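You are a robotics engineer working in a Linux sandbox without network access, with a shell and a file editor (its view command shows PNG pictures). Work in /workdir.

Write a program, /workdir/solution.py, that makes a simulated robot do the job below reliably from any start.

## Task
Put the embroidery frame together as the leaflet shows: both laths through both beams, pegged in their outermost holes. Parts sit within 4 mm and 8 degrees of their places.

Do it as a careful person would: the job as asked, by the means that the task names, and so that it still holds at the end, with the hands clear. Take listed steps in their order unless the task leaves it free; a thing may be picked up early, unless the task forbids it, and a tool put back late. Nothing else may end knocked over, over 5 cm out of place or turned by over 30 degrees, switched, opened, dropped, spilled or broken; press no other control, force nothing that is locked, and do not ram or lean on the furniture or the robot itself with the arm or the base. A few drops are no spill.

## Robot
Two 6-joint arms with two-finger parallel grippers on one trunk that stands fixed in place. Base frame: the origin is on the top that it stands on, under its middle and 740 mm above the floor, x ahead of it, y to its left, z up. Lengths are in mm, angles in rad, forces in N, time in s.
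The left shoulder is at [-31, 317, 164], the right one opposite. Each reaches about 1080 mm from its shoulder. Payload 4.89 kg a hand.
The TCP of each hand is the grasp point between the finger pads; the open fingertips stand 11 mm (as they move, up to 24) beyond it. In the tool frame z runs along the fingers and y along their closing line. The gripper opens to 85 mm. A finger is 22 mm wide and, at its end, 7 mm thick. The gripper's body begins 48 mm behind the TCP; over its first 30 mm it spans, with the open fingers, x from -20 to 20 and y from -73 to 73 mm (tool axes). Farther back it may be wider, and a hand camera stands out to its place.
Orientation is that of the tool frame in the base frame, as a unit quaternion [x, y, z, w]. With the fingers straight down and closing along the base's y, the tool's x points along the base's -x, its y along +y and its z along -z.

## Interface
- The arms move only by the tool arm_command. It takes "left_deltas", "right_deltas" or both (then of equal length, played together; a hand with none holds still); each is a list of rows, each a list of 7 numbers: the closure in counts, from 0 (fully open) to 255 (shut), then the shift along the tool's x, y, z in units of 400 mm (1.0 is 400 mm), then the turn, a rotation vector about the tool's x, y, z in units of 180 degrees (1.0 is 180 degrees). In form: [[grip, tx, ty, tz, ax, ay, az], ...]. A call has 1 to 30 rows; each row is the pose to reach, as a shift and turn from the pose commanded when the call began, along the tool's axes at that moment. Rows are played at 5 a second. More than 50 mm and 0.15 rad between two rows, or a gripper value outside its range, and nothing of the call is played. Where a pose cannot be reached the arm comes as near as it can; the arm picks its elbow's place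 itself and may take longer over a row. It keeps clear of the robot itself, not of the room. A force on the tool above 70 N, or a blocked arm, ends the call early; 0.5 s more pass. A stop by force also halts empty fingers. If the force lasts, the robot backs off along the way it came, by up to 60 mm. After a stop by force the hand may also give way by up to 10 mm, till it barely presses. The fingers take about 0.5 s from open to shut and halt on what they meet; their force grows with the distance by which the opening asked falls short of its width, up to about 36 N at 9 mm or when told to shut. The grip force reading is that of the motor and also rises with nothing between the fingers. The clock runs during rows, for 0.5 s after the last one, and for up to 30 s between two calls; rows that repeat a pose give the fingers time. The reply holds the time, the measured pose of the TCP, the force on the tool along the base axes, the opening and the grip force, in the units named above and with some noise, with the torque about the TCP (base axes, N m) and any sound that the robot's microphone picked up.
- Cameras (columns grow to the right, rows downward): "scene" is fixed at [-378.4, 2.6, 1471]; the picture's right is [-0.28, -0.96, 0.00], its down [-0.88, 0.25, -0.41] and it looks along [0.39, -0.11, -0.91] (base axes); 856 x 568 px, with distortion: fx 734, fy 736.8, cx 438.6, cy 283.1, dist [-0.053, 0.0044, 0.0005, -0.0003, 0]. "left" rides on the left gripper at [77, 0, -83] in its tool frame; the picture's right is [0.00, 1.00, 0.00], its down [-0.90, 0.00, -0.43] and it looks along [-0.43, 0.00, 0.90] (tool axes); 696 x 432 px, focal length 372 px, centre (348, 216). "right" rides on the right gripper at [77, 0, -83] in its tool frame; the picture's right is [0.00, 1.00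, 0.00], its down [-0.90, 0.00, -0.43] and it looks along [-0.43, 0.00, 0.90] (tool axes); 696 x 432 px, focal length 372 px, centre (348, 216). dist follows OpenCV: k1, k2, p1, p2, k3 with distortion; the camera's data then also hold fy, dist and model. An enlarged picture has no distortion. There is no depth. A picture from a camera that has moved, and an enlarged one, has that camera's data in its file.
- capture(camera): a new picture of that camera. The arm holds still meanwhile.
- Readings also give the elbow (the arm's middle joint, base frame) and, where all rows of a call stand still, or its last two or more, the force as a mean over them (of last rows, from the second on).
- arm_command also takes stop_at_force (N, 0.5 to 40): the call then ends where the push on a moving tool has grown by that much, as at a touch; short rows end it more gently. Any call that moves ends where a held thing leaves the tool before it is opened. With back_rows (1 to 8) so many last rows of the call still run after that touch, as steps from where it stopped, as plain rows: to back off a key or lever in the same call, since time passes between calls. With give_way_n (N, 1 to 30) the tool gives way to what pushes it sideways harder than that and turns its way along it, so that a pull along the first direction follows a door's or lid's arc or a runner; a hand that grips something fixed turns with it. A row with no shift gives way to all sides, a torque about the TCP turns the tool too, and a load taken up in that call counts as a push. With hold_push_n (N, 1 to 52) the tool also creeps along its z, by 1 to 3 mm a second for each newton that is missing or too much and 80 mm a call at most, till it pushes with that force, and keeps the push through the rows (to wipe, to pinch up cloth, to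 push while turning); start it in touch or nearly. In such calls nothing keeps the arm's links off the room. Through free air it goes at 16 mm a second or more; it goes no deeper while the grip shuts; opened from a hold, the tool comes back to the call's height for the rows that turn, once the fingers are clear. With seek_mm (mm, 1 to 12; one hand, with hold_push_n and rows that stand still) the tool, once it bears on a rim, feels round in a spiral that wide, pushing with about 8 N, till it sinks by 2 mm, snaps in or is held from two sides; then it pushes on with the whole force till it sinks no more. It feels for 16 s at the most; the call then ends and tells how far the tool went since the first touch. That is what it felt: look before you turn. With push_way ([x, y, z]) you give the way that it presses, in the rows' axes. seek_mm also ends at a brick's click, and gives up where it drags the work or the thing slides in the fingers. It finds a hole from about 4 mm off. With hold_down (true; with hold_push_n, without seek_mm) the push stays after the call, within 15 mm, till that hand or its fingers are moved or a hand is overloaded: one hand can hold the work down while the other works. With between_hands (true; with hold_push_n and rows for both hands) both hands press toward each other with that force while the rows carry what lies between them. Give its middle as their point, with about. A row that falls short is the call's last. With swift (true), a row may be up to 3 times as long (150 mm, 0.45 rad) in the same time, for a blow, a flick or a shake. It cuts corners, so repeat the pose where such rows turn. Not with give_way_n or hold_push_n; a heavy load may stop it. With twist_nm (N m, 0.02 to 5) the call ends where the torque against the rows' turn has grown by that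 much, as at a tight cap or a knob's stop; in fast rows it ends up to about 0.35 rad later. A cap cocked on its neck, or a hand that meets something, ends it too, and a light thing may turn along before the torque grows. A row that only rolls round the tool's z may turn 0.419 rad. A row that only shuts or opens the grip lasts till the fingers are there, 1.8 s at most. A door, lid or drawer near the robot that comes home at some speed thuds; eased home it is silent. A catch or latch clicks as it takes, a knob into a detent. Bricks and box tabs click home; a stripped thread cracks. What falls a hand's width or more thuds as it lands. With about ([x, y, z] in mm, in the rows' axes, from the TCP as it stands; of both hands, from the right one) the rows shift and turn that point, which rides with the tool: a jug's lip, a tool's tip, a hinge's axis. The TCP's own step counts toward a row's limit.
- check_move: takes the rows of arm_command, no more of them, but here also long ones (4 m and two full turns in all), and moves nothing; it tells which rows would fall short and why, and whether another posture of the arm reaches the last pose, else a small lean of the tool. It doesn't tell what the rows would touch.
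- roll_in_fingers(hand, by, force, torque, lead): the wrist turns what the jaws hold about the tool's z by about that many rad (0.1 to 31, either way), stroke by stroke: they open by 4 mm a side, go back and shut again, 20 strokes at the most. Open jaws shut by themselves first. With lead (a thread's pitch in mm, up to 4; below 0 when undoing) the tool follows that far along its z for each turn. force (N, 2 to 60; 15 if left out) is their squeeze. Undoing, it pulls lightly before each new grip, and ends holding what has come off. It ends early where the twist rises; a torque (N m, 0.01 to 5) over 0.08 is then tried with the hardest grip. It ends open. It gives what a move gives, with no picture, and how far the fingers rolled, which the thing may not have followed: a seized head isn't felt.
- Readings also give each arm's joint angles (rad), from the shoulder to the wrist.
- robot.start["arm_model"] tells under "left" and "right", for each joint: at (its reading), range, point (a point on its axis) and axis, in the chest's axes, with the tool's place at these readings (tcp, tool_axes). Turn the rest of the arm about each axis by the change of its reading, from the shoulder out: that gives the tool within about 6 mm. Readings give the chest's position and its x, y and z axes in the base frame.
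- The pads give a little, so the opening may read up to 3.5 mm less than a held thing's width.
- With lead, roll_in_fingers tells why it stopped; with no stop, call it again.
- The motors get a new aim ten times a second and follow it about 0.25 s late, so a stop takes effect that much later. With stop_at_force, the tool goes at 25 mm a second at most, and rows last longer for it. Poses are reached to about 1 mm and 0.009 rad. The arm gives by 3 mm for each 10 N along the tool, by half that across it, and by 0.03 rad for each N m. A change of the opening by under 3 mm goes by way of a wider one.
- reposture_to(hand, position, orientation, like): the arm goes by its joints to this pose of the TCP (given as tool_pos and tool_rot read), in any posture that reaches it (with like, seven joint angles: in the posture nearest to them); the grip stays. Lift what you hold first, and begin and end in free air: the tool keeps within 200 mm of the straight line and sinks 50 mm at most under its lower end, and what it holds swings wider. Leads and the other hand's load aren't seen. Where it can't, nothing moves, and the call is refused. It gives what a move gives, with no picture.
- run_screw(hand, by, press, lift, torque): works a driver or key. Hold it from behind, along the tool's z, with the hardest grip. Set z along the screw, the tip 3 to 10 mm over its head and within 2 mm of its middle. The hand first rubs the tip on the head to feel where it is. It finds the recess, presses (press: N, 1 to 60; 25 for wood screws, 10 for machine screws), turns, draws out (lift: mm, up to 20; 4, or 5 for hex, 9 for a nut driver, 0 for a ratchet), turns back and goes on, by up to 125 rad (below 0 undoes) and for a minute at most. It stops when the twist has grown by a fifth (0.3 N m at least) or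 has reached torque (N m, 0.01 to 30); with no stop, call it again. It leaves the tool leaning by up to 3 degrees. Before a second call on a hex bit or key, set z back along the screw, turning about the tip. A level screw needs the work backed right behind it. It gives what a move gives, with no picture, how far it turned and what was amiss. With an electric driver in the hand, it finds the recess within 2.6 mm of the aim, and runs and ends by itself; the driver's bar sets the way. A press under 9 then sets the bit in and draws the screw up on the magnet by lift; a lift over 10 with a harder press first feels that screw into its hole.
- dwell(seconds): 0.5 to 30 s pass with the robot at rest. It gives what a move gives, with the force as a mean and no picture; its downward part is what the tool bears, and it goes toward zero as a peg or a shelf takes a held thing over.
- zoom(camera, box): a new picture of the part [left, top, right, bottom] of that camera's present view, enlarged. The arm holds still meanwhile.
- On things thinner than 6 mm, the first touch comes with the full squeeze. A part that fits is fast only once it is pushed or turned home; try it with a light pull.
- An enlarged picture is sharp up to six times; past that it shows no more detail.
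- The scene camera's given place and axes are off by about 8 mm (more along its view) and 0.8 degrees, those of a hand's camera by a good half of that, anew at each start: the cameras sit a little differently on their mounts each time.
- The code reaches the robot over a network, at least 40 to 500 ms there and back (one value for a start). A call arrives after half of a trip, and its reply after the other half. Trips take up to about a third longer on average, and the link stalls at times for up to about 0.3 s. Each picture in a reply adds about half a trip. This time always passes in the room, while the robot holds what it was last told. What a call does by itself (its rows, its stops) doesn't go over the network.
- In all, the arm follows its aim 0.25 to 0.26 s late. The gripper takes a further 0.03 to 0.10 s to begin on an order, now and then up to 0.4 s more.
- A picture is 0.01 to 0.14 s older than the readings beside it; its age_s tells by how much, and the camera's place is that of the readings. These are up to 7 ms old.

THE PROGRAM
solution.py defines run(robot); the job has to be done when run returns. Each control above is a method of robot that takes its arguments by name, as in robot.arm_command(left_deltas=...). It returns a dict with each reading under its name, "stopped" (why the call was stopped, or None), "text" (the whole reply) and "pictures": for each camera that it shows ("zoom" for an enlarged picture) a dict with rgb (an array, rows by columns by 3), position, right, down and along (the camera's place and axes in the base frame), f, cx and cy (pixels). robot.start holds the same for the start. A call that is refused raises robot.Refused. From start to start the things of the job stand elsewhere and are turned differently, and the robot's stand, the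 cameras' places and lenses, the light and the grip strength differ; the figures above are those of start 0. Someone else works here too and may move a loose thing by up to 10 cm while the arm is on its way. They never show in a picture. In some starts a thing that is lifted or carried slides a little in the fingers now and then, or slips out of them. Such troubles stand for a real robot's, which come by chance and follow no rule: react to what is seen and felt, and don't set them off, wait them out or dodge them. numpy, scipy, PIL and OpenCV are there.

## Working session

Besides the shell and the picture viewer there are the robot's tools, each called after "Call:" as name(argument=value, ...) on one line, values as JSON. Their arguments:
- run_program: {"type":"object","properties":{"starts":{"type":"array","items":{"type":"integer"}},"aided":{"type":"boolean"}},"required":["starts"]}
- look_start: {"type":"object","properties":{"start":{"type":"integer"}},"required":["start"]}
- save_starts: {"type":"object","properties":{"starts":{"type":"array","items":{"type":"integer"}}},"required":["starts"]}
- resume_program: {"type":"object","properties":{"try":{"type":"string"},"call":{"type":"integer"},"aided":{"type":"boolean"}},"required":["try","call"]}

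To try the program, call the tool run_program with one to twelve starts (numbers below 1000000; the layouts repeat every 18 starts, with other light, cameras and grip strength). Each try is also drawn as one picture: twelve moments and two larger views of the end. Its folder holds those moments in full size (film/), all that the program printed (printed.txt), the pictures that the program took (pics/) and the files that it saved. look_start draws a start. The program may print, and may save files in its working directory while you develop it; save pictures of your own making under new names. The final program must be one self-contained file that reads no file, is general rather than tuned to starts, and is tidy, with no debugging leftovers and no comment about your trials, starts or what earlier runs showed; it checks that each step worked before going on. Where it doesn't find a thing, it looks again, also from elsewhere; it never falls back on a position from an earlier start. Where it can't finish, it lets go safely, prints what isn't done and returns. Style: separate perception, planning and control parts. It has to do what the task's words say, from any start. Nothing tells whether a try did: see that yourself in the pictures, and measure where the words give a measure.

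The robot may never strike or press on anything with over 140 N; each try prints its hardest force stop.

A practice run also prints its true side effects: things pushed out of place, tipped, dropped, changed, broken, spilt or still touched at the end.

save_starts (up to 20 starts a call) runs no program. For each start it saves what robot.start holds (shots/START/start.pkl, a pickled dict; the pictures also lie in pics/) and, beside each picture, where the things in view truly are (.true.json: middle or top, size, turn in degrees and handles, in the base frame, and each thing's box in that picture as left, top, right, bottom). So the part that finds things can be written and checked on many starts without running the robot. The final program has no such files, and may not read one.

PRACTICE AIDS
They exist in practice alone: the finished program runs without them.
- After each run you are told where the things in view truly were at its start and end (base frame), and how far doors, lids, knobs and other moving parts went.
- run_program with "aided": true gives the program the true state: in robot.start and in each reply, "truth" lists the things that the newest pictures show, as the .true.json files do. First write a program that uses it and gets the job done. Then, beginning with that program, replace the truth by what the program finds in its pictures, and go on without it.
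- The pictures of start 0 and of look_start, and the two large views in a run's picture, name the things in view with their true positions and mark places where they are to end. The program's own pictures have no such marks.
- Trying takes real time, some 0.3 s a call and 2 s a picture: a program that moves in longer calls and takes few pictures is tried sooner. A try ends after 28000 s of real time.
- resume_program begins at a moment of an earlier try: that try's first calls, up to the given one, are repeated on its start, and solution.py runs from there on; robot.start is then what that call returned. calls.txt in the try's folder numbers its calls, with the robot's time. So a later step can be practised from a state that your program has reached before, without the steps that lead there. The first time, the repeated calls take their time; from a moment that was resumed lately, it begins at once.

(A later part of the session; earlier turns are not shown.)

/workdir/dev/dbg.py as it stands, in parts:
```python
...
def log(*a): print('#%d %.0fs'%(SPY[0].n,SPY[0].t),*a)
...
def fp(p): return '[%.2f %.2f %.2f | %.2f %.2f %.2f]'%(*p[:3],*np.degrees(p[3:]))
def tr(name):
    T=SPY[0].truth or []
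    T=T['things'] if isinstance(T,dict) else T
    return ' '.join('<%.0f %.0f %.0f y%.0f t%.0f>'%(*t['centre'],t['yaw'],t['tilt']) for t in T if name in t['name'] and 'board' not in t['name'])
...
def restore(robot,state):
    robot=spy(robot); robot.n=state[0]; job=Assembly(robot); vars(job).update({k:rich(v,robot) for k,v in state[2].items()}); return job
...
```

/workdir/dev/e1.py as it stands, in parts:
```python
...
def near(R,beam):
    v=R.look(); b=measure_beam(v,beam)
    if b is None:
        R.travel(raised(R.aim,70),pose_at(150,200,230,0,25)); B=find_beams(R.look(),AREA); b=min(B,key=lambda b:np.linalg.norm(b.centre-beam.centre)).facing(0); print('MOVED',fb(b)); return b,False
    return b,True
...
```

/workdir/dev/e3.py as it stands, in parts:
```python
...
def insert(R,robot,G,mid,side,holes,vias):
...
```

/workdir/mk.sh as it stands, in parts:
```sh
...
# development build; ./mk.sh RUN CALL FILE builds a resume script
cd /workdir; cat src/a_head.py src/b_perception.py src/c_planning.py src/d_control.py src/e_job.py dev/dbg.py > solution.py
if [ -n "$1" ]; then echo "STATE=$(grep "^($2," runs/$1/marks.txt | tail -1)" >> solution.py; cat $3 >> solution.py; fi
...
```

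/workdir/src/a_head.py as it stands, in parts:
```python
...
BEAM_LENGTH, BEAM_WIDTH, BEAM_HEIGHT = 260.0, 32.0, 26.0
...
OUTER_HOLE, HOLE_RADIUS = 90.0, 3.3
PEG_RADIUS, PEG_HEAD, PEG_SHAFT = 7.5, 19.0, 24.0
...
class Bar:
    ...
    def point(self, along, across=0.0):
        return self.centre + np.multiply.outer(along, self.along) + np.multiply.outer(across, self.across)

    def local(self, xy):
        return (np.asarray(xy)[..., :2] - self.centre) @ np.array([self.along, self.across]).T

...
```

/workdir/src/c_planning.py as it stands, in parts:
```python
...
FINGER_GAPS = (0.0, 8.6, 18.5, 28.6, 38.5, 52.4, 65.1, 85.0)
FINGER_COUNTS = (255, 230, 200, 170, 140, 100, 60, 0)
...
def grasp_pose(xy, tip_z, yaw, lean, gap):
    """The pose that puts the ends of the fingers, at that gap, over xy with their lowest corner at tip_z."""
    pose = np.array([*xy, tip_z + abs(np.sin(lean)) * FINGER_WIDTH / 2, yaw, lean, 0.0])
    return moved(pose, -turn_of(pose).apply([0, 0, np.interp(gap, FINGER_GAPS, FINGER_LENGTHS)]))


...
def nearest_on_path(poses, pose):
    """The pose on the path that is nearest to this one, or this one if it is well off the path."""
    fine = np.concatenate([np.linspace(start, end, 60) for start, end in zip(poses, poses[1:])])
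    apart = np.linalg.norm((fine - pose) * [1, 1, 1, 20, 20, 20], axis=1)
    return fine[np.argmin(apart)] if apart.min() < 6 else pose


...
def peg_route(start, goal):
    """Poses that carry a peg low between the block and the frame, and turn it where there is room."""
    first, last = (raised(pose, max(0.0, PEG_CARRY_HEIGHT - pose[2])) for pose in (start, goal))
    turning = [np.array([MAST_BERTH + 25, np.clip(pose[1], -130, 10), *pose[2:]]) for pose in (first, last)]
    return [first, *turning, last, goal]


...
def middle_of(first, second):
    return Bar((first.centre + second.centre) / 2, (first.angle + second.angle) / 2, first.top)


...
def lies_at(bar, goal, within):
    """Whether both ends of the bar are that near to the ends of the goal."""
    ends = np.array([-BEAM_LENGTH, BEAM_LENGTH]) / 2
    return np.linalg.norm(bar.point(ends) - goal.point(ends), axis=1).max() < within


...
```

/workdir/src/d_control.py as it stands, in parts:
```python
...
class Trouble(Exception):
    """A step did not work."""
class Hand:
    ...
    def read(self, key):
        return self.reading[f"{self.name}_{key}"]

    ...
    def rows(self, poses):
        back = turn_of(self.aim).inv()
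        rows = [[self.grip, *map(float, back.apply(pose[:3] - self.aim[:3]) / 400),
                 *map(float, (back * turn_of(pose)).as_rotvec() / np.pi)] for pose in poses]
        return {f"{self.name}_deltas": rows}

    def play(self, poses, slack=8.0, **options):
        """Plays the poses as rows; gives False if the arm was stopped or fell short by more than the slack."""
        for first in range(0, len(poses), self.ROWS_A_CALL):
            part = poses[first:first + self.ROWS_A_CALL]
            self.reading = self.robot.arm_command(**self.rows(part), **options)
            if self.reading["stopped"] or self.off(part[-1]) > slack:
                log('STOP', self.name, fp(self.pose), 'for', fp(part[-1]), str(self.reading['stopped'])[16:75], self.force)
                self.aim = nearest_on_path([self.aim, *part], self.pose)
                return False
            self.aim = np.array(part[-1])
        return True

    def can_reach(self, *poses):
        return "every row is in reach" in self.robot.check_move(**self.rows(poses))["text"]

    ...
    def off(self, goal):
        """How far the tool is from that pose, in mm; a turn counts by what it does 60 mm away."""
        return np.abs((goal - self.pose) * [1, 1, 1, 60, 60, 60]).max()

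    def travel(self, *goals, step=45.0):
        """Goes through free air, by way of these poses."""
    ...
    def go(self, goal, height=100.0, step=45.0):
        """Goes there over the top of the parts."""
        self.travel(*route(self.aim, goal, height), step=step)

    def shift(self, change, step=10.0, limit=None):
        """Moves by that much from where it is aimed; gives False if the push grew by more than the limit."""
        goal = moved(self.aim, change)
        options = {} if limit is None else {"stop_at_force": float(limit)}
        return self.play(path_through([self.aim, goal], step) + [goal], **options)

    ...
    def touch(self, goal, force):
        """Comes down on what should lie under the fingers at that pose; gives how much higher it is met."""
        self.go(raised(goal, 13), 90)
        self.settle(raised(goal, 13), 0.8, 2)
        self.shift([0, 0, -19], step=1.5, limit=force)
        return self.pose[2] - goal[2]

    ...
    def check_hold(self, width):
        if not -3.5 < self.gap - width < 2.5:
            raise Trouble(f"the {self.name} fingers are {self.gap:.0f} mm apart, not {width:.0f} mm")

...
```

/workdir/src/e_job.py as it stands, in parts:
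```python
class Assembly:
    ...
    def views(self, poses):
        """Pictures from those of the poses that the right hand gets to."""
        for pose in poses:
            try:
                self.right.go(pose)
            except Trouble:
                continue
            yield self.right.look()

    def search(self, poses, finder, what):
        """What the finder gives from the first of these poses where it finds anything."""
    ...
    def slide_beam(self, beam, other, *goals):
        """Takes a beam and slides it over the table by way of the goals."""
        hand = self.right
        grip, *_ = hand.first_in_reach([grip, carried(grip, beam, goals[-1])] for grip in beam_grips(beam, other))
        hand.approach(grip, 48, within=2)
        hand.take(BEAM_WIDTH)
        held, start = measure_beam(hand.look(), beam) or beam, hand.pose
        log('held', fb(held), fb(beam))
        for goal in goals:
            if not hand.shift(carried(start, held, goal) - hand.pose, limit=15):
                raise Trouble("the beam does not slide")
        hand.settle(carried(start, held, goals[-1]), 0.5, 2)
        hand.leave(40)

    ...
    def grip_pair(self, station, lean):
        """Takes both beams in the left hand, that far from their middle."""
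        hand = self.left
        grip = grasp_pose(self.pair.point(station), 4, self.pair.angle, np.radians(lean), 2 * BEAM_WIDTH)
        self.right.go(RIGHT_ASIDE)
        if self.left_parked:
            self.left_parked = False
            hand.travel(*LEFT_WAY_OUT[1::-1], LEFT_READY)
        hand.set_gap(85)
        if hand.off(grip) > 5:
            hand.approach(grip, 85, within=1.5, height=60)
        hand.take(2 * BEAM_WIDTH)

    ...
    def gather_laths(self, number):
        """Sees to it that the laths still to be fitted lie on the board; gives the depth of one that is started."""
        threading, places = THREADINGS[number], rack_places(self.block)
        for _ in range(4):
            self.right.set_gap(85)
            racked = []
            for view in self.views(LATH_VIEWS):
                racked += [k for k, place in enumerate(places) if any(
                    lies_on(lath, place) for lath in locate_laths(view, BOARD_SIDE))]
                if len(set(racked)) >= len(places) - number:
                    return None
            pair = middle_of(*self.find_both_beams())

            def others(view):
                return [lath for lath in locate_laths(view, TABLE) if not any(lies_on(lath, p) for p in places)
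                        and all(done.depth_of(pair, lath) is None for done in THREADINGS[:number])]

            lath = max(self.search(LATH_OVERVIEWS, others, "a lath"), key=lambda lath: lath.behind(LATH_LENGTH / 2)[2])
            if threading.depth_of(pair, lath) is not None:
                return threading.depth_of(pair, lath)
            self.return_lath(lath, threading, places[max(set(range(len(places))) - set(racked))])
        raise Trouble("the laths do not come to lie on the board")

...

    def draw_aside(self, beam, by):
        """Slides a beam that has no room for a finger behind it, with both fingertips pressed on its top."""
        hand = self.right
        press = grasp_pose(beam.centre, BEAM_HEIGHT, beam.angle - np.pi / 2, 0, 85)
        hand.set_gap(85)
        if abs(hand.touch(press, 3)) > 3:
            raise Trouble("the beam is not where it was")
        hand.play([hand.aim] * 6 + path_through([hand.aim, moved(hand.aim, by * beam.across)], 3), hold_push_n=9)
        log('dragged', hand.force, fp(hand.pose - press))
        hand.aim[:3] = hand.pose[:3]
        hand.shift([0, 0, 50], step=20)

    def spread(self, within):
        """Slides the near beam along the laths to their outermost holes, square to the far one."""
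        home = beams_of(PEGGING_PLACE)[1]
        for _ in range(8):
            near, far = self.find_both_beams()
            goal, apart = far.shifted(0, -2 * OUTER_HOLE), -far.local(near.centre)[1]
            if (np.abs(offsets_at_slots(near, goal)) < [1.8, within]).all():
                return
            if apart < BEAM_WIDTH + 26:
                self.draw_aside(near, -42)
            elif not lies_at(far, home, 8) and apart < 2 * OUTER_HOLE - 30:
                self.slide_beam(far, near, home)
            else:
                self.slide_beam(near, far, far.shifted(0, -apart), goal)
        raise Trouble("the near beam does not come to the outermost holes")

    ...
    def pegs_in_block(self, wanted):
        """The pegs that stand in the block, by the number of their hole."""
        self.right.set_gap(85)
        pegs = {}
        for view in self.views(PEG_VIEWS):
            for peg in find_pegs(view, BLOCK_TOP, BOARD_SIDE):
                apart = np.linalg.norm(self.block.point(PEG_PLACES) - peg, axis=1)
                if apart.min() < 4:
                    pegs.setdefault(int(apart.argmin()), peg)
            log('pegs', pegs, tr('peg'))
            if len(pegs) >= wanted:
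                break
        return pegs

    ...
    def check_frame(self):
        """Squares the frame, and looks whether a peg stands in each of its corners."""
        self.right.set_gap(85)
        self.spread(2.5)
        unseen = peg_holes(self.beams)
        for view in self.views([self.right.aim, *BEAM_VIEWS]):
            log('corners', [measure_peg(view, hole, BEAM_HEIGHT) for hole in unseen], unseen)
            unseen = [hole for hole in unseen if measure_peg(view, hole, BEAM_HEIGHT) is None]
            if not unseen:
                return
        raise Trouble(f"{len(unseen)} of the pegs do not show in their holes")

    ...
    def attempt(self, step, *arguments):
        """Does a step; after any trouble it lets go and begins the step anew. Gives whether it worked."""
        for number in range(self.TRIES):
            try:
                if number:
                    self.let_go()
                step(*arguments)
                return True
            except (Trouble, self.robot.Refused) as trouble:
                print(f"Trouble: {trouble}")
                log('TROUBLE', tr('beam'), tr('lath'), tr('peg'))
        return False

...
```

Call:
run_program(starts=[0,1], aided=true)

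```text
start 0: the program ran to its end; ended at 911 s after 537 calls; force stops 0; side effects: frame peg is still touched; frame peg is still touched; picture: runs/036_start0/film.png
truly, at the start (base frame, mm): frame beam middle [139.0, 130.0, 13.0], turned -72.0 degrees; frame beam middle [66.0, 288.0, 13.0], turned -81.0 degrees; frame lath middle [108.0, -160.0, 24.0], turned -90.0 degrees; frame lath middle [108.0, -212.0, 24.0], turned -90.0 degrees; brass peg middle [33.0, -270.0, 32.0], turned 90.0 degrees; brass peg middle [83.0, -270.0, 32.0], turned 90.0 degrees; brass peg middle [133.0, -270.0, 32.0], turned 90.0 degrees; brass peg middle [183.0, -270.0, 32.0], turned 90.0 degrees; frame leaflet middle [403.0, -11.0, 133.0], turned -83.0 degrees; yellow t-shirt middle [322.0, -444.0, 9.0], its own corners (two of the hem, then the upper outer ends) [[388.0, -323.0, 2.0], [381.0, -325.0, 16.0], [459.0, -425.0, 9.0], [468.0, -435.0, 10.0]], the middle of its top edge [226.0, -347.0, 23.0], 32% lying open
truly, at the end (base frame, mm): frame beam middle [155.0, 180.0, 13.0], turned -73.0 degrees; frame beam middle [75.0, 396.0, 13.0], turned -73.0 degrees; frame lath middle [13.0, 284.0, 10.0], turned -161.0 degrees; frame lath middle [191.0, 339.0, 10.0], turned -164.0 degrees; brass peg middle [33.0, -270.0, 32.0], turned 90.0 degrees; brass peg middle [83.0, -270.0, 32.0], turned 90.0 degrees; brass peg middle [-16.0, 367.0, 24.0], turned -28.0 degrees; brass peg middle [166.0, 425.0, 24.0], turned -32.0 degrees; frame leaflet middle [413.0, -11.0, 133.0], turned -85.0 degrees; pink scarf middle [345.0, 508.0, 18.0], its own corners [[384.0, 483.0, 1.0], [445.0, 589.0, 1.0], [250.0, 601.0, 1.0], [218.0, 446.0, 1.0]], 37% lying open
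1]
#477 831s beams (174.12 115.88 13.12d z26.0) (120.18 340.78 13.87d z26.0) rel [ -1.46 231.27] <174 116 13 y-77 t0> <120 341 13 y-76 t1>
#485 840s held (173.96 115.76 12.86d z26.0) (174.12 115.88 13.12d z26.0)
#487 843s STOP right [164.40 124.00 31.90 | 14.36 -0.57 0.07] for [155.48 164.66 31.11 | 13.81 -0.12 -0.22]  (right hand): the force on the tool changed by as much as  [1.4 0.1 0.5]
Trouble: the beam does not slide
#487 843s TROUBLE <174 126 13 y-75 t0> <102 353 13 y-73 t1> <39 239 9 y-162 t3> <219 294 9 y-163 t3> <33 -270 32 y90 t0> <83 -270 32 y90 t0> <11 324 24 y-27 t1> <193 380 24 y-58 t1>
#488 844s STOP right [164.40 124.30 31.80 | 14.25 -0.36 -0.07] for [164.80 124.11 14.21 | 13.84 -0.21 -0.21]  (right hand): the force on the tool changed by as much as  [-0.3  0.1  1. ]
#493 851s beams (173.85 126.17 14.61d z26.0) (101.71 352.38 17.10d z26.0) rel [-12.73 237.1 ] <174 126 13 y-75 t0> <102 353 13 y-73 t1>
#501 861s held (173.83 125.85 14.68d z26.0) (173.85 126.17 14.61d z26.0)
#508 872s NOT FOUND both beams [218.50 239.00 161.50 | -0.05 24.96 0.25]
#510 874s NOT FOUND both beams [210.20 198.90 230.60 | -0.05 24.96 0.25]
#512 876s NOT FOUND both beams [149.50 197.60 199.50 | -0.05 24.96 0.25]
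#514 878s NOT FOUND both beams [199.00 115.80 299.70 | -0.05 24.96 0.25]
#516 881s NOT FOUND both beams [148.60 121.70 219.20 | -45.03 30.12 0.32]
#518 885s NOT FOUND both beams [199.80 221.50 201.10 | 44.97 29.96 -0.10]
#520 888s NOT FOUND both beams [139.70 200.90 260.90 | 0.32 35.17 0.14]
Trouble: cannot find both beams
#520 888s TROUBLE <155 180 13 y-73 t0> <75 396 13 y-73 t0> <14 284 10 y-161 t2> <191 339 10 y-164 t2> <33 -270 32 y90 t0> <83 -270 32 y90 t0> <-16 367 24 y-28 t5> <166 425 24 y-32 t4>
#524 893s NOT FOUND both beams [216.20 239.70 161.80 | 0.34 24.96 0.04]
#526 895s NOT FOUND both beams [210.00 201.60 229.80 | 0.25 24.96 -0.05]
#528 897s NOT FOUND both beams [148.70 202.10 198.80 | 0.25 24.96 -0.05]
#530 900s NOT FOUND both beams [197.90 117.40 301.50 | 0.25 24.96 -0.05]
#532 903s NOT FOUND both beams [152.10 119.70 220.00 | -44.78 29.99 -0.06]
#534 907s NOT FOUND both beams [199.00 219.70 199.50 | 45.08 29.88 -0.24]
#536 910s NOT FOUND both beams [139.80 199.40 261.50 | -0.08 35.02 0.27]
Trouble: cannot find both beams
#536 910s TROUBLE <155 180 13 y-73 t0> <75 396 13 y-73 t0> <13 284 10 y-161 t2> <191 339 10 y-164 t2> <33 -270 32 y90 t0> <83 -270 32 y90 t0> <-16 367 24 y-28 t6> <166 425 24 y-32 t4>
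Not done: peg 3, peg 4, the last check

start 1: the program ran to its end; ended at 491 s after 308 calls; force stops 0; side effects: none; picture: runs/036_start1/film.png
truly, at the start (base frame, mm): frame beam middle [82.0, 149.0, 13.0], turned -111.0 degrees; frame beam middle [127.0, 298.0, 13.0], turned -89.0 degrees; frame lath middle [108.0, -160.0, 24.0], turned -90.0 degrees; frame lath middle [108.0, -212.0, 24.0], turned -90.0 degrees; brass peg middle [33.0, -270.0, 32.0], turned 90.0 degrees; brass peg middle [83.0, -270.0, 32.0], turned 90.0 degrees; brass peg middle [133.0, -270.0, 32.0], turned 90.0 degrees; brass peg middle [183.0, -270.0, 32.0], turned 90.0 degrees; frame leaflet middle [410.0, 156.0, 133.0], turned -98.0 degrees; yellow t-shirt middle [322.0, -444.0, 9.0], its own corners (two of the hem, then the upper outer ends) [[388.0, -323.0, 2.0], [381.0, -324.0, 16.0], [459.0, -425.0, 9.0], [468.0, -435.0, 10.0]], the middle of its top edge [226.0, -347.0, 23.0], 32% lying open
truly, at the end (base frame, mm): frame beam middle [138.0, 243.0, 13.0], turned -90.0 degrees; frame beam middle [139.0, 276.0, 13.0], turned -90.0 degrees; frame lath middle [44.0, 185.0, 12.0], turned 180.0 degrees; frame lath middle [232.0, 185.0, 12.0], turned 179.0 degrees; brass peg middle [33.0, -270.0, 32.0], turned 90.0 degrees; brass peg middle [83.0, -270.0, 32.0], turned 90.0 degrees; lath board middle [108.0, -215.0, 17.0], turned -90.0 degrees; frame leaflet middle [410.0, 156.0, 133.0], turned -98.0 degrees
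 -1.1  0.7]
Trouble: cannot find both beams
#291 473s TROUBLE <138 243 13 y-90 t0> <139 276 13 y-90 t0> <44 185 12 y180 t1> <232 185 12 y179 t1> <33 -270 32 y90 t0> <83 -270 32 y90 t0> <133 -270 32 y90 t0> <234 275 24 y-90 t0>
#293 475s STOP right [127.30 -71.80 171.90 | -125.04 31.71 -1.74] for [219.33 259.36 162.60 | 0.00 25.00 0.00]  [-0.1  0.  -0.6]
#294 476s STOP right [126.80 -69.40 173.00 | -125.04 31.71 -1.74] for [210.00 200.00 230.00 | 0.00 25.00 0.00]  [-0.3  0.1  0. ]
#295 477s STOP right [125.70 -68.10 173.00 | -125.04 31.71 -1.74] for [150.00 200.00 200.00 | 0.00 25.00 0.00]  [ 0.4 -0.4 -0.9]
#296 478s STOP right [125.40 -67.30 172.80 | -124.49 31.75 -1.79] for [200.00 120.00 300.00 | 0.00 25.00 0.00]  [0.3 0.2 0.3]
#297 479s STOP right [125.40 -65.90 172.80 | -124.49 31.75 -1.79] for [150.00 120.00 220.00 | -45.00 30.00 0.00]  [ 0.   0.1 -0.1]
#298 480s STOP right [125.20 -63.00 173.10 | -124.13 31.53 -1.79] for [200.00 220.00 200.00 | 45.00 30.00 0.00]  [-0.2  0.  -0.8]
#299 482s STOP right [125.20 -61.70 173.30 | -124.13 31.53 -1.79] for [140.00 200.00 260.00 | 0.00 35.00 0.00]  [0.2 0.3 0.6]
Trouble: cannot find both beams
#299 482s TROUBLE <138 243 13 y-90 t0> <139 276 13 y-90 t0> <44 185 12 y180 t1> <232 185 12 y179 t1> <33 -270 32 y90 t0> <83 -270 32 y90 t0> <133 -270 32 y90 t0> <234 275 24 y-90 t0>
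#301 484s STOP right [124.00 -60.10 173.40 | -123.58 31.57 -1.84] for [219.33 259.36 162.60 | 0.00 25.00 0.00]  [-0.4  0.   1. ]
#302 485s STOP right [123.50 -58.40 173.50 | -123.58 31.57 -1.84] for [210.00 200.00 230.00 | 0.00 25.00 0.00]  [ 0.6 -0.4 -0.5]
#303 486s STOP right [123.10 -56.70 174.00 | -123.70 31.59 -1.80] for [150.00 200.00 200.00 | 0.00 25.00 0.00]  [0.5 0.  0.6]
#304 487s STOP right [122.70 -55.90 174.00 | -122.80 31.38 -2.37] for [200.00 120.00 300.00 | 0.00 25.00 0.00]  [-0.1  0.1  0.1]
#305 488s STOP right [122.60 -54.30 174.70 | -122.80 31.38 -2.37] for [150.00 120.00 220.00 | -45.00 30.00 0.00]  [-0.3  1.3 -0.2]
#306 489s STOP right [121.80 -53.20 175.00 | -122.36 31.44 -2.39] for [200.00 220.00 200.00 | 45.00 30.00 0.00]  [0.  0.2 0.1]
#307 490s STOP right [121.40 -51.00 174.90 | -122.36 31.44 -2.39] for [140.00 200.00 260.00 | 0.00 35.00 0.00]  [1.  0.2 0.6]
Trouble: cannot find both beams
#307 490s TROUBLE <138 243 13 y-90 t0> <139 276 13 y-90 t0> <44 185 12 y180 t1> <232 185 12 y179 t1> <33 -270 32 y90 t0> <83 -270 32 y90 t0> <133 -270 32 y90 t0> <234 275 24 y-90 t0>
Not done: peg 2, peg 3, peg 4, the last check
```

```bash
cd /workdir && cut -c1-250 runs/036_start0/printed.txt | head -110
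```

```text
#0 0s MARK 0
#2 10s MARK 1
#18 37s cal [-3.51 -1.59  0.74 -0.01 -0.   -0.01] block (108.15 -270.14 -0.00d z34.0) <33 -270 32 y90 t0> <83 -270 32 y90 t0> <133 -270 32 y90 t0> <183 -270 32 y90 t0>
#18 37s MARK 2
#22 45s beams (139.20 129.30 18.35d z26.0) (66.00 288.19 9.24d z26.0) rel [-19.46 173.85] <139 130 13 y-72 t0> <66 288 13 y-81 t0>
#30 55s held (139.69 127.31 18.82d z26.0) (139.20 129.30 18.35d z26.0)
#37 65s beams (100.61 157.45 -0.17d z26.0) (65.85 288.18 9.26d z26.0) rel [-35.16 130.63] <100 158 13 y-90 t0> <66 288 13 y-81 t0>
#58 75s STOP right [-2.70 277.70 47.10 | 9.29 0.02 0.23] for [-3.76 278.53 31.58 | 9.23 -0.01 -0.11]  (right hand): the force on the tool changed by as much as  [0.7 0.1 0.3]
Trouble: the right hand met something on its way down
#58 75s TROUBLE <100 158 13 y-90 t0> <10 262 13 y-84 t0> <108 -160 24 y-90 t0> <108 -212 24 y-90 t0> <33 -270 32 y90 t0> <83 -270 32 y90 t0> <133 -270 32 y90 t0> <183 -270 32 y90 t0>
#64 85s beams (100.28 157.49 -0.23d z26.0) (9.28 261.55 6.53d z26.0) rel [-91.42 103.7 ] <100 158 13 y-90 t0> <10 262 13 y-84 t0>
#75 95s held (10.71 261.43 6.56d z26.0) (9.28 261.55 6.53d z26.0)
#81 106s beams (100.60 157.61 -0.29d z26.0) (100.05 219.72 -0.27d z26.0) rel [-0.87 62.1 ] <100 158 13 y-90 t0> <100 220 13 y-90 t0>
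#90 124s beams (100.64 152.89 -0.34d z26.0) (100.17 184.92 -0.36d z26.0) rel [-0.66 32.03] <100 153 13 y-90 t0> <100 185 13 y-90 t0>
#98 148s sight (99.61 154.77 -0.47d z26.0) (99.43 186.03 -0.18d z26.0) <100 154 13 y-90 t0> <100 186 13 y-90 t0>
#106 161s track [ 0.02 -0.37 -0.29] -0.17
#108 166s track [ 0.15 -0.09  0.21] 0.09
#113 175s enter 0.3 True 83.94781418033455 13.76002558119514 [ 2.1 -1.7 -2.5]
#117 180s depth 84.3213689164727 (193.65 97.19 -90.98d z16.0) <108 -160 24 y-90 t0> <194 97 12 y179 t1>
#124 189s stroke 82.5895535907507 [ 2.3  0.1 -0.4]
#128 193s depth 83.04300105056205 (193.53 95.91 -90.92d z16.0) <108 -160 24 y-90 t0> <194 96 12 y179 t1>
#128 193s MARK 3
#139 226s sight (122.53 226.73 10.07d z26.0) (116.57 258.02 10.07d z26.0) <123 227 13 y-80 t0> <117 258 13 y-80 t0>
#151 244s track [ 0.3  -0.79  0.22] -0.01
#153 249s track [ 0.09 -0.09  0.08] -0.0
#159 258s enter 0.3 True 41.77188813464674 13.61982599844679 [-0.2 -0.2 -1.9]
#163 262s depth 42.347000136413136 (45.93 112.85 -79.93d z16.0) <46 112 10 y-170 t2> <225 185 12 y-171 t1>
#170 274s stroke 82.34746328283472 [ 0.5 -0.1  0.1]
#174 278s depth 82.00184737035985 (38.90 151.88 -79.91d z16.0) <39 152 12 y-170 t1> <225 185 12 y-171 t1>
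#183 289s stroke 83.17210707987957 [ 0.5 -0.5 -1.2]
#187 294s depth 83.35386472862622 (38.04 153.10 -80.38d z16.0) <38 153 12 y-170 t1> <225 185 12 y-171 t1>
#187 294s MARK 4
#195 318s MARK 5
#196 321s OFF right [0.88 1.60 6.70 | -0.10 0.07 -0.10]
#198 322s beams (138.26 243.15 0.42d z26.0) (137.49 275.08 0.34d z26.0) rel [-0.53 31.93] <138 244 13 y-90 t0> <138 276 13 y-90 t0>
#199 326s OFF right [0.41 -1.83 -7.09 | 0.41 0.15 -0.00]
#201 327s depth 82.86751440910604 (231.97 185.52 -90.48d z16.0) <43 184 12 y-180 t1> <232 185 12 y179 t1>
#204 335s pegs {3: array([ 182.97, -270.04]), 2: array([ 133.34, -270.27]), 1: array([  82.22, -270.33]), 0: array([  33.3 , -270.08])} <33 -270 32 y90 t0> <83 -270 32 y90 t0> <133 -270 32 y90 t0> <183 -270 32 y90 t0>
#213 349s STOP right [181.10 -264.30 96.60 | 89.95 30.00 0.18] for [183.27 -264.39 93.23 | 90.28 29.76 -0.17]  (right hand): the held thing left the tool; the commanded  [-0.1 -0.6  0.4]
Trouble: the right fingers are 0 mm apart, not 15 mm
#215 359s TROUBLE <138 244 13 y-90 t0> <138 276 13 y-90 t0> <43 184 12 y-180 t1> <232 185 12 y179 t1> <33 -270 32 y90 t0> <83 -270 32 y90 t0> <133 -270 32 y90 t0> <183 -271 32 y85 t0>
#219 366s beams (138.28 242.83 0.35d z26.0) (137.70 274.89 0.38d z26.0) rel [-0.39 32.07] <138 244 13 y-90 t0> <138 276 13 y-90 t0>
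#221 370s depth 83.00762837010534 (232.04 185.54 -90.48d z16.0) <43 184 12 y-180 t1> <232 185 12 y179 t1>
#223 376s pegs {3: array([ 182.82, -270.71]), 2: array([ 133.11, -270.33]), 1: array([  82.25, -270.29]), 0: array([  33.24, -270.1 ])} <33 -270 32 y90 t0> <83 -270 32 y90 t0> <133 -270 32 y90 t0> <183 -271 32 y85 t0>
#233 398s hole [231.63 276.01] [232.69 275.52] tip [232.1  256.31  40.5 ] <33 -270 32 y90 t0> <83 -270 32 y90 t0> <133 -270 32 y90 t0> <232 256 62 y-96 t1>
#236 405s STOP right [232.70 268.40 55.20 | -89.68 30.18 -0.25] for [232.54 267.67 50.68 | -89.83 30.33 0.27] 7 (right hand): the force on the tool changed by as much as [0.  0.4 0.3]
#236 405s    in [ 1.24 -0.38  0.19] [0.  0.4 0.3]
#241 414s STOP right [232.00 273.80 71.00 | -89.56 30.59 -0.37] for [232.72 273.06 65.05 | -89.98 30.02 -0.01] 3 (right hand): the force on the tool changed by as much as [-0.5  0.  -0.1]
#241 414s proud -0.11140461006964131 [-0.5  0.  -0.1] <33 -270 32 y90 t0> <83 -270 32 y90 t0> <133 -270 32 y90 t0> <233 275 23 y-95 t0>
#242 415s MARK 6
#244 419s beams (138.07 243.01 0.29d z26.0) (137.40 275.18 0.24d z26.0) rel [-0.51 32.18] <138 243 13 y-90 t0> <137 276 13 y-90 t0>
#246 423s NOT FOUND the lath in its slot [43.80 140.80 76.80 | -89.61 25.00 -0.25]
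#248 425s NOT FOUND the lath in its slot [44.20 156.80 111.30 | -89.46 15.27 -0.40]
#250 427s NOT FOUND the lath in its slot [43.70 141.40 138.20 | -89.49 24.99 -0.45]
Trouble: cannot find the lath in its slot
#250 427s TROUBLE <138 243 13 y-90 t0> <137 276 13 y-90 t0> <43 184 12 y-180 t1> <233 185 12 y-180 t1> <33 -270 32 y90 t0> <83 -270 32 y90 t0> <133 -270 32 y90 t0> <233 275 24 y-95 t0>
#254 434s beams (138.19 243.31 0.23d z26.0) (137.39 275.41 0.24d z26.0) rel [-0.67 32.1 ] <138 243 13 y-90 t0> <137 276 13 y-90 t0>
#256 439s depth 82.5824718794172 (42.63 184.59 -89.80d z16.0) <43 184 12 y-180 t1> <233 185 12 y-180 t1>
#258 445s pegs {2: array([ 133.04, -270.4 ]), 1: array([  82.03, -270.41]), 0: array([  33.11, -270.07])} <33 -270 32 y90 t0> <83 -270 32 y90 t0> <133 -270 32 y90 t0> <233 275 24 y-95 t0>
#267 464s hole [ 41.96 274.54] [ 42.39 275.01] tip [ 61.68 264.41  42.41] <33 -270 32 y90 t0> <83 -270 32 y90 t0> <62 264 64 y-30 t0> <233 275 24 y-95 t0>
#270 470s STOP right [47.40 270.30 54.30 | -29.96 29.52 -0.02] for [47.21 270.93 50.70 | -30.03 29.61 0.02] 7 (right hand): the force on the tool changed by as much as [ 0.3  0.2 -0.3]
#270 470s    in [ 0.29 -1.25 -0.41] [ 0.3  0.2 -0.3]
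#277 481s STOP right [45.50 273.40 71.00 | -30.00 30.00 -0.00] for [44.70 274.27 65.31 | -30.00 30.00 0.00] 3 (right hand): the force on the tool changed by as much as [0.6 0.9 1.2]
#277 481s proud -0.11140461006964131 [0.6 0.9 1.2] <33 -270 32 y90 t0> <83 -270 32 y90 t0> <43 273 23 y-30 t0> <233 275 24 y-95 t0>
#278 483s MARK 7
#280 485s beams (138.39 242.32 0.89d z26.0) (137.53 274.33 0.95d z26.0) rel [-0.36 32.02] <138 242 13 y-89 t0> <137 274 13 y-89 t0>
#284 495s STOP right [136.80 243.50 36.90 | -89.03 0.00 0.16] for [137.27 243.30 31.12 | -89.03 0.08 -0.08] 1 (right hand): the force on the tool changed by as much as [ 0.3 -0.5 -0.4]
#285 500s dragged [-1.3  4.8 10.3] [-0.19 -38.52 -0.50 | 0.08 0.65 -0.01]
#288 505s beams (139.17 204.15 0.97d z26.0) (136.74 251.99 3.26d z26.0) rel [-1.62 47.88] <139 204 13 y-89 t0> <137 252 13 y-87 t0>
#292 515s STOP right [140.30 204.10 36.90 | -89.35 0.16 -0.00] for [140.47 205.47 34.68 | -89.34 -0.16 0.16] 2 (right hand): the force on the tool changed by as much as [0.7 0.4 1.4]
#293 519s dragged [-0.6  4.2  7.7] [1.33 -39.75 -0.40 | -0.33 0.41 0.08]
#296 525s beams (140.08 175.87 -0.21d z26.0) (137.80 232.11 4.92d z26.0) rel [-2.48 56.23] <140 176 13 y-90 t0> <138 232 13 y-85 t0>
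#299 533s STOP right [141.70 178.60 37.00 | -90.49 0.08 -0.24] for [140.54 178.09 34.08 | -90.41 -0.15 -0.15] 2 (right hand): the force on the tool changed by as much as [-0.2 -0.4 -0.1]
#300 538s dragged [-0.3  4.4  9.2] [1.32 -38.27 -0.90 | -0.11 0.41 -0.24]
#303 543s beams (141.86 149.87 -0.15d z26.0) (139.50 206.16 4.93d z26.0) rel [-2.51 56.29] <142 150 13 y-90 t0> <139 206 13 y-85 t0>
#307 552s STOP right [143.90 149.80 36.80 | -90.49 0.16 0.16] for [143.08 150.31 33.70 | -90.46 -0.00 0.32] 1 (right hand): the force on the tool changed by as much as [-0.5 -0.5  0.7]
#308 557s dragged [-0.7  4.6  7.7] [2.14 -39.57 -0.80 | -0.50 0.73 0.41]
#311 562s beams (140.80 127.66 -1.71d z26.0) (140.02 183.90 3.36d z26.0) rel [-2.47 56.19] <141 128 13 y-92 t0> <140 184 13 y-87 t0>
#314 571s STOP right [142.60 129.50 37.00 | -91.62 0.16 0.00] for [142.73 129.94 34.72 | -91.80 -0.15 -0.00] 2 (right hand): the force on the tool changed by as much as [ 0.3 -1.3  0.8]
#315 576s dragged [0.1 5.  8.6] [1.20 -38.16 -0.50 | 0.09 0.65 0.01]
#318 581s beams (140.00 96.74 -1.11d z26.0) (138.55 153.00 3.98d z26.0) rel [-2.53 56.22] <140 97 13 y-91 t0> <139 153 13 y-86 t0>
#322 590s STOP right [139.40 96.60 37.20 | -90.97 0.16 0.33] for [139.59 98.31 33.02 | -91.22 -0.00 0.32] 0 (right hand): the force on the tool changed by as much as [ 0.2 -0.4  1.4]
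#323 595s dragged [-0.7  4.6  9. ] [-0.10 -39.24 -0.60 | -0.03 0.73 0.41]
#326 600s beams (139.06 65.37 -1.84d z26.0) (138.35 121.79 3.28d z26.0) rel [-2.52 56.37] <139 66 13 y-92 t0> <138 122 13 y-87 t0>
#330 609s STOP right [140.10 66.70 36.90 | -91.94 0.16 0.00] for [140.26 68.73 32.44 | -91.94 -0.01 -0.00] 1 (right hand): the force on the tool changed by as much as [ 0.2 -0.8  0.7]
#331 614s dragged [-0.7  4.3  9.6] [0.84 -37.27 -0.60 | -0.11 0.65 0.01]
#334 619s beams (138.16 38.67 -0.84d z26.0) (136.50 95.00 4.24d z26.0) rel [-2.49 56.29] <138 39 13 y-91 t0> <137 95 13 y-86 t0>
#338 628s STOP right [140.00 38.70 36.90 | -90.81 0.00 -0.32] for [140.15 40.04 33.26 | -91.07 -0.08 -0.24] 1 (right hand): the force on the tool changed by as much as [0.6 0.3 0.9]
#339 633s dragged [0.  0.  0.5] [0.54 -42.87 -6.50 | -0.05 0.00 -0.16]
Trouble: the near beam does not come to the outermost holes
#340 635s TROUBLE <139 32 13 y-90 t0> <136 88 13 y-85 t0> <46 -10 13 y-178 t0> <235 5 13 y-178 t0> <33 -270 32 y90 t0> <83 -270 32 y90 t0> <41 80 24 y-9 t0> <231 95 24 y-70 t0>
#343 640s beams (138.94 31.89 -0.05d z26.0) (136.56 87.57 5.05d z26.0) rel [-2.43 55.69] <139 32 13 y-90 t0> <136 88 13 y-85 t0>
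#347 649s STOP right [139.10 31.60 36.90 | -90.00 0.24 -0.08] for [138.84 31.54 31.40 | -90.15 0.01 -0.17] 1 (right hand): the force on the tool changed by as much as [ 0.1 -0.9  1.3]
#348 653s dragged [0.5 4.7 9.7] [0.66 -39.39 -0.70 | 0.05 0.49 -0.16]
#351 659s beams (139.55 -6.57 0.17d z26.0) (135.89 81.07 4.97d z26.0) rel [-3.39 87.65] <139 -6 13 y-90 t0> <136 81 13 y-85 t0>
#360 668s held (135.70 80.80 5.08d z26.0) (135.89 81.07 4.97d z26.0)
#366 684s NOT FOUND both beams [217.10 35.00 161.80 | 0.05 25.07 -0.25]
#368 686s beams (141.22 -4.90 1.29d z26.0) (136.57 275.94 0.24d z26.0) rel [  1.68 280.87] <141 -5 13 y-89 t0> <137 276 13 y-90 t1>
#375 695s held (141.22 -4.90 1.29d z26.0) (141.22 -4.90 1.29d z26.0)
#382 710s OFF right [-0.91 6.68 0.80 | 2.33 0.09 1.12]
#384 711s beams (137.71 92.07 3.02d z26.0) (134.61 322.64 3.08d z26.0) rel [  9.05 230.41] <137 92 13 y-87 t0> <135 323 13 y-87 t1>
#391 720s held (137.38 92.69 3.39d z26.0) (137.71 92.07 3.02d z26.0)
#393 722s STOP right [137.50 93.50 30.90 | 3.32 0.12 0.11] for [135.16 142.58 31.48 | 2.34 -0.23 0.01]  (right hand): the force on the tool changed by as much as  [ 0.3 -2.1  1.1]
Trouble: the beam does not slide
#393 722s TROUBLE <147 94 13 y-86 t0> <134 325 13 y-86 t1> <45 229 9 y-176 t3> <232 243 9 y-178 t3> <33 -270 32 y90 t0> <83 -270 32 y90 t0> <40 317 24 y17 t4> <229 332 24 y-71 t1>
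#394 723s STOP right [137.40 93.30 30.90 | 3.21 0.12 0.23] for [138.21 93.62 15.68 | 2.53 -0.00 0.00]  (right hand): the force on the tool changed by as much as  [ 0.3 -1.4  0.7]
#399 730s beams (147.16 93.52 3.56d z26.0) (133.94 324.62 4.50d z26.0) rel [  1.16 231.48] <147 93 13 y-87 t0> <134 325 13 y-86 t1>
#407 740s held (147.00 94.16 4.16d z26.0) (147.16 93.52 3.56d z26.0)
#409 742s STOP right [142.50 97.40 31.00 | 4.81 0.01 0.23] for [138.76 143.70 31.45 | 4.03 0.01 -0.22]  (right hand): the force on the tool changed by as much as  [ 1.1 -3.9  1.2]
Trouble: the beam does not slide
```

```bash
cd /workdir && cut -c1-200 runs/036_start1/printed.txt | grep -n "MARK 5" ; cut -c1-200 runs/036_start1/printed.txt | sed -n '/MARK 5/,$p' | head -30
```

```text
28:#183 309s MARK 5
#183 309s MARK 5
#185 312s beams (138.79 244.14 0.08d z26.0) (138.76 276.11 0.08d z26.0) rel [ 0.01 31.96] <138 244 13 y-90 t0> <138 276 13 y-90 t0>
#187 316s depth 80.23172090618948 (232.39 183.47 -90.40d z16.0) <44 185 12 y-180 t1> <232 183 12 y179 t1>
#193 325s stroke 83.32990672681437 [ 0.6 -0.2 -0.5]
#197 329s depth 83.49389466856701 (232.66 186.74 -90.48d z16.0) <44 185 12 y-180 t1> <232 187 12 y179 t1>
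#200 337s pegs {0: array([  33.75, -269.82]), 1: array([  82.72, -270.15]), 3: array([ 183.  , -269.64]), 2: array([ 133.5 , -269.97])} <33 -270 32 y90 t0> <83 -270 32 y90 t0> <133 -270 32 y90 t0> <18
#210 359s hole [233.52 275.39] [233.76 276.24] tip [233.28 254.97  41.69] <33 -270 32 y90 t0> <83 -270 32 y90 t0> <133 -270 32 y90 t0> <233 255 63 y-90 t0>
#216 369s    in [ 0.52 -0.11  0.36] [0.8 0.4 4.4]
#222 380s STOP right [235.90 273.60 71.00 | -89.70 30.25 -0.16] for [234.69 273.84 64.88 | -89.66 30.00 -0.09] 4 (right hand): the force on the tool changed by as much as [ 0.4 -0.2  0.8]
#222 380s proud -0.11140461006964131 [ 0.4 -0.2  0.8] <33 -270 32 y90 t0> <83 -270 32 y90 t0> <133 -270 32 y90 t0> <234 275 23 y-90 t0>
#223 381s MARK 6
#225 385s beams (139.03 243.34 -0.42d z26.0) (139.18 275.68 -0.21d z26.0) rel [-0.08 32.33] <138 243 13 y-90 t0> <139 276 13 y-90 t0>
#227 389s NOT FOUND the lath in its slot [46.30 142.30 74.80 | -90.24 25.58 -0.03]
#229 391s NOT FOUND the lath in its slot [44.60 158.80 110.20 | -90.34 15.35 0.13]
#231 393s NOT FOUND the lath in its slot [43.80 141.50 135.70 | -90.19 25.40 0.13]
Trouble: cannot find the lath in its slot
#231 393s TROUBLE <138 243 13 y-90 t0> <139 276 13 y-90 t0> <44 185 12 y180 t1> <232 185 12 y179 t1> <33 -270 32 y90 t0> <83 -270 32 y90 t0> <133 -270 32 y90 t0> <234 275 24 y-90 t0>
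#235 400s beams (138.78 243.19 -0.41d z26.0) (139.04 275.52 -0.23d z26.0) rel [ 0.02 32.34] <138 243 13 y-90 t0> <139 276 13 y-90 t0>
#237 404s depth 82.5607690426867 (43.81 185.47 -90.20d z16.0) <44 185 12 y180 t1> <232 185 12 y179 t1>
#238 411s STOP right [119.50 -234.60 127.50 | -270.00 31.85 -0.00] for [120.00 -235.00 130.00 | 90.00 32.00 0.00]  [0.8 0.1 0. ]
#239 414s STOP right [126.40 -225.90 141.50 | -175.17 32.81 0.25] for [137.55 -214.12 152.65 | -56.94 33.71 0.00]  [-0.9  0.4  0.4]
#240 416s STOP right [126.40 -226.00 141.40 | -175.17 32.81 0.25] for [81.21 -204.93 147.83 | 38.69 34.55 0.00]  [-0.1 -0.4 -0.2]
#242 418s STOP right [126.40 -226.00 141.30 | -175.17 32.81 0.25] for [46.10 274.72 84.11 | -30.00 30.00 0.00]  [-0.8 -0.1 -0.3]
Trouble: the right arm does not reach [ 46. 275.  84.]
#242 418s TROUBLE <138 243 13 y-90 t0> <139 276 13 y-90 t0> <44 185 12 y180 t1> <232 185 12 y179 t1> <33 -270 32 y90 t0> <83 -270 32 y90 t0> <133 -270 32 y90 t0> <234 275 24 y-90 t0>
#245 422s STOP right [126.40 -226.00 141.30 | -175.17 32.81 0.25] for [219.33 259.36 162.60 | 0.00 25.00 0.00]  [0.1 0.1 0.3]
#246 424s STOP right [126.50 -224.70 141.10 | -174.65 32.81 0.10] for [210.00 200.00 230.00 | 0.00 25.00 0.00]  [-0.1 -0.3 -0.1]
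#247 425s STOP right [126.50 -224.70 141.10 | -174.69 32.81 0.23] for [150.00 200.00 200.00 | 0.00 25.00 0.00]  [ 0.2 -0.9 -0.1]
#248 426s STOP right [126.50 -224.70 141.10 | -174.69 32.81 0.23] for [200.00 120.00 300.00 | 0.00 25.00 0.00]  [-0.3  0.6 -0.7]
#249 427s STOP right [126.50 -224.70 141.10 | -174.69 32.81 0.23] for [150.00 120.00 220.00 | -45.00 30.00 0.00]  [-0.5  0.5 -0.6]
```

```bash
cd /workdir && cat > dev/ed.py <<'EOF'
A,B,C,D,E='src/a_head.py','src/b_perception.py','src/c_planning.py','src/d_control.py','src/e_job.py'
def sub(f,a,b,n=1):
    s=open(f).read(); assert a in s,(f,a); assert n!=1 or s.count(a)==1,('ambiguous',a); open(f,'w').write(s.replace(a,b))
def func(f,name,text):
    """replace a whole def"""
    import re
    s=open(f).read(); m=re.search(r'^( *)def %s\(.*?(?=^\1(?:def |class |@|# )|^\S|\Z)'%name if False else r'^( *)def %s\('%name,s,re.M); assert m,name
    ind=len(m.group(1)); lines=s[m.start():].split('\n'); k=1
    while k<len(lines) and (not lines[k].strip() or len(lines[k])-len(lines[k].lstrip())>ind): k+=1
    while not lines[k-1].strip(): k-=1
    open(f,'w').write(s[:m.start()]+text.strip('\n')+'\n'+'\n'.join(lines[k:]))
EOF
python - <<'EOF'
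import sys; sys.path.insert(0,'dev')
from ed import *
func(D,'play','''
    def play(self, poses, slack=8.0, **options):
        """Plays the poses as rows; gives False if the arm was stopped or fell short by more than the slack."""
        for first in range(0, len(poses), self.ROWS_A_CALL):
            path = np.array([self.aim, *poses[first:first + self.ROWS_A_CALL]])
            self.reading = self.robot.arm_command(**self.rows(path[1:]), **options)
            self.aim = path[-1]
            if self.reading["stopped"] or self.off(self.aim) > slack:
                self.aim = (path.min(0) + path.max(0)) / 2
                log('STOP', self.name, fp(self.pose), 'for', fp(path[-1]), str(self.reading['stopped'])[16:75], self.force)
                self.aim = nearest_on_path(path, self.pose)
                return False
        return True
''')
func(D,'set_gap','''
    def set_gap(self, gap, pose=None):
        """Opens or shuts the fingers, where they are or on the way to a pose close by; 0 grips hardest."""
        grip = int(round(np.interp(gap, FINGER_GAPS, FINGER_COUNTS)))
        if grip != self.grip:
            self.grip = grip
            self.play([self.aim] * 3 if pose is None else [pose])
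''')
func(E,'draw_aside','''
    def part_beams(self, near, far):
        """Makes room for the fingers between the beams: a fingertip presses on each, and the hand opens."""
        hand, middle = self.right, middle_of(near, far)
        gap = near.local(far.centre)[1] - 10
        press = grasp_pose(middle.centre, BEAM_HEIGHT, middle.angle, 0, gap)
        hand.set_gap(gap)
        if abs(hand.touch(press, 3)) > 3:
            raise Trouble("the beams are not where they were")
        offset = hand.aim - press
        hand.shift([0, 0, -3])
        log('pressed', hand.force, fp(hand.pose - press))
        for wider in np.arange(gap + 6, 78, 6):
            pose = grasp_pose(middle.point(0, (gap - wider) / 2), BEAM_HEIGHT - 3, middle.angle, 0, wider)
            hand.set_gap(wider, pose + offset)
            log('   part', wider, hand.gap, hand.force)
        hand.shift([0, 0, 50], step=20)
''')
sub(E,'self.draw_aside(near, -42)','self.part_beams(near, far)')
sub(E,'''            elif not lies_at(far, home, 8) and apart < 2 * OUTER_HOLE - 30:''','''            elif not lies_at(far, home, 8) and apart < 150 and -home.local(near.centre)[1] < 192:''')
sub(E,'''        for pose in poses:
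            try:
                self.right.go(pose)
''','''        self.right.set_gap(85)
        for pose in poses:
            try:
                self.right.go(pose)
''')
sub(E,'''            self.right.set_gap(85)
            racked = []''','''            racked = []''')
sub(E,'''        hand.set_gap(85)
        laths =''','''        laths =''')
sub(E,'''        self.right.set_gap(85)
        pegs = {}''','''        pegs = {}''')
sub(E,'''            hand.set_gap(85)
            free =''','''            free =''')
sub(E,'''        self.right.set_gap(85)
        self.spread(2.5)''','''        self.spread(2.5)''')
sub(E,'''        hand = self.right
        hand.travel(*peg_route(''','''        hand = self.right
        hand.check_hold(2 * PEG_RADIUS)
        hand.travel(*peg_route(''')
sub(E,'''                log('TROUBLE', tr('beam'), tr('lath'), tr('peg'))''','''                log('TROUBLE', tr('beam'), tr('lath'), tr('peg'))
                if limit(): return False''')
open('dev/dbg.py','a').write('''
BUDGET=[5]
def limit():
    BUDGET[0]-=1; return BUDGET[0]<0
''')
EOF
cat > dev/x.py <<'EOF'
def run(robot):
    job=restore(robot,STATE); job.spread(1.0)
EOF
./mk.sh 036_start0 278 dev/x.py
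```

```text
(no output)
```

Call:
resume_program(try="036_start0", call=278, aided=true)

```text
start 0: the program crashed; ended at 681 s after 142 calls; force stops 0; side effects: none; picture: runs/037_start0/film.png
truly, at the start (base frame, mm): frame beam middle [139.0, 130.0, 13.0], turned -72.0 degrees; frame beam middle [66.0, 288.0, 13.0], turned -81.0 degrees; frame lath middle [108.0, -160.0, 24.0], turned -90.0 degrees; frame lath middle [108.0, -212.0, 24.0], turned -90.0 degrees; brass peg middle [33.0, -270.0, 32.0], turned 90.0 degrees; brass peg middle [83.0, -270.0, 32.0], turned 90.0 degrees; brass peg middle [133.0, -270.0, 32.0], turned 90.0 degrees; brass peg middle [183.0, -270.0, 32.0], turned 90.0 degrees; frame leaflet middle [403.0, -11.0, 133.0], turned -83.0 degrees; yellow t-shirt middle [322.0, -444.0, 9.0], its own corners (two of the hem, then the upper outer ends) [[388.0, -323.0, 2.0], [381.0, -325.0, 16.0], [459.0, -425.0, 9.0], [468.0, -435.0, 10.0]], the middle of its top edge [226.0, -347.0, 23.0], 32% lying open
truly, at the end (base frame, mm): frame beam middle [138.0, 234.0, 13.0], turned -88.0 degrees; frame beam middle [138.0, 266.0, 13.0], turned -88.0 degrees; frame lath middle [43.0, 174.0, 12.0], turned -180.0 degrees; frame lath middle [233.0, 179.0, 12.0], turned 180.0 degrees; brass peg middle [33.0, -270.0, 32.0], turned 90.0 degrees; brass peg middle [44.0, 264.0, 24.0], turned -29.0 degrees; brass peg middle [234.0, 269.0, 24.0], turned -94.0 degrees; frame leaflet middle [403.0, -11.0, 133.0], turned -83.0 degrees; pink scarf middle [345.0, 508.0, 18.0], its own corners [[384.0, 483.0, 1.0], [445.0, 590.0, 1.0], [250.0, 601.0, 1.0], [216.0, 441.0, 1.0]], 37% lying open
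66.6 [-1.7  2.9  5.4]
#383 631s    part 71.04698739199188 72.4 [-1.6  2.9  6.9]
#384 632s    part 77.04698739199188 78.9 [-1.6  2.8  6.2]
#388 637s beams (138.42 235.60 1.99d z26.0) (138.07 267.60 2.00d z26.0) rel [ 0.76 31.99] <138 236 13 y-88 t0> <138 268 13 y-88 t0>
#391 644s STOP right [138.40 251.40 50.10 | 2.06 0.12 0.11] for [138.20 251.58 43.83 | 2.00 0.01 0.01] 0 (right hand): the force on the tool changed by as much as [0.5 0.2 0.2]
#392 645s pressed [ 0.3 -0.3  6.9] [0.05 -0.50 0.01 | 0.07 0.00 -0.00]
#393 646s    part 27.989327118282095 28.3 [-0.7  1.4  5.1]
#394 647s    part 33.98932711828209 34.5 [-0.1  1.4  3.8]
#395 649s    part 39.98932711828209 39.2 [1.  2.3 4.5]
#396 650s    part 45.989327118282084 46.2 [0.2 3.5 4.6]
#397 651s    part 51.98932711828208 51.5 [-1.5  2.2  3.1]
#398 652s    part 57.98932711828208 58.7 [-0.1  2.4  5.9]
#399 653s    part 63.98932711828208 64.7 [0.  2.2 4.6]
#400 654s    part 69.98932711828206 71.1 [0.7 1.9 4.2]
#401 655s    part 75.98932711828206 77.4 [-2.4  2.3  5.6]
#405 660s beams (138.35 234.74 2.03d z26.0) (138.10 266.92 1.96d z26.0) rel [ 0.89 32.17] <138 235 13 y-88 t0> <138 267 13 y-88 t0>
#409 668s STOP right [137.00 250.60 50.20 | 1.95 0.46 0.22] for [138.16 251.02 42.85 | 2.04 0.33 0.10] 0 (right hand): the force on the tool changed by as much as [ 0.8 -0.7  0.7]
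#410 669s pressed [-0.7 -1.7  6.6] [-1.32 0.07 0.02 | -0.05 0.35 0.11]
#411 670s    part 28.168063297709722 28.0 [-1.3  1.7  6.3]
#412 671s    part 34.16806329770972 33.8 [-1.9  2.1  5.8]
#413 672s    part 40.16806329770972 40.5 [-1.5  1.7  5.2]
#414 674s    part 46.16806329770972 46.4 [-0.1  3.1  6.6]
#415 675s    part 52.16806329770972 52.1 [-0.9  2.2  6.1]
#416 676s    part 58.16806329770972 59.0 [-0.2  2.6  5.6]
#417 678s    part 64.16806329770972 65.8 [-1.9  2.8  6. ]
#418 679s    part 70.16806329770972 71.5 [0.  2.2 5.2]
#419 680s    part 76.16806329770972 77.5 [0.  4.1 6.9]
Traceback (most recent call last):
  File "solution.py", line 1515, in run
    job=restore(robot,STATE); job.spread(1.0)
                              ~~~~~~~~~~^^^^^
  File "solution.py", line 1290, in spread
    raise Trouble("the near beam does not come to the outermost holes")
<run_path>.Trouble: the near beam does not come to the outermost holes
```

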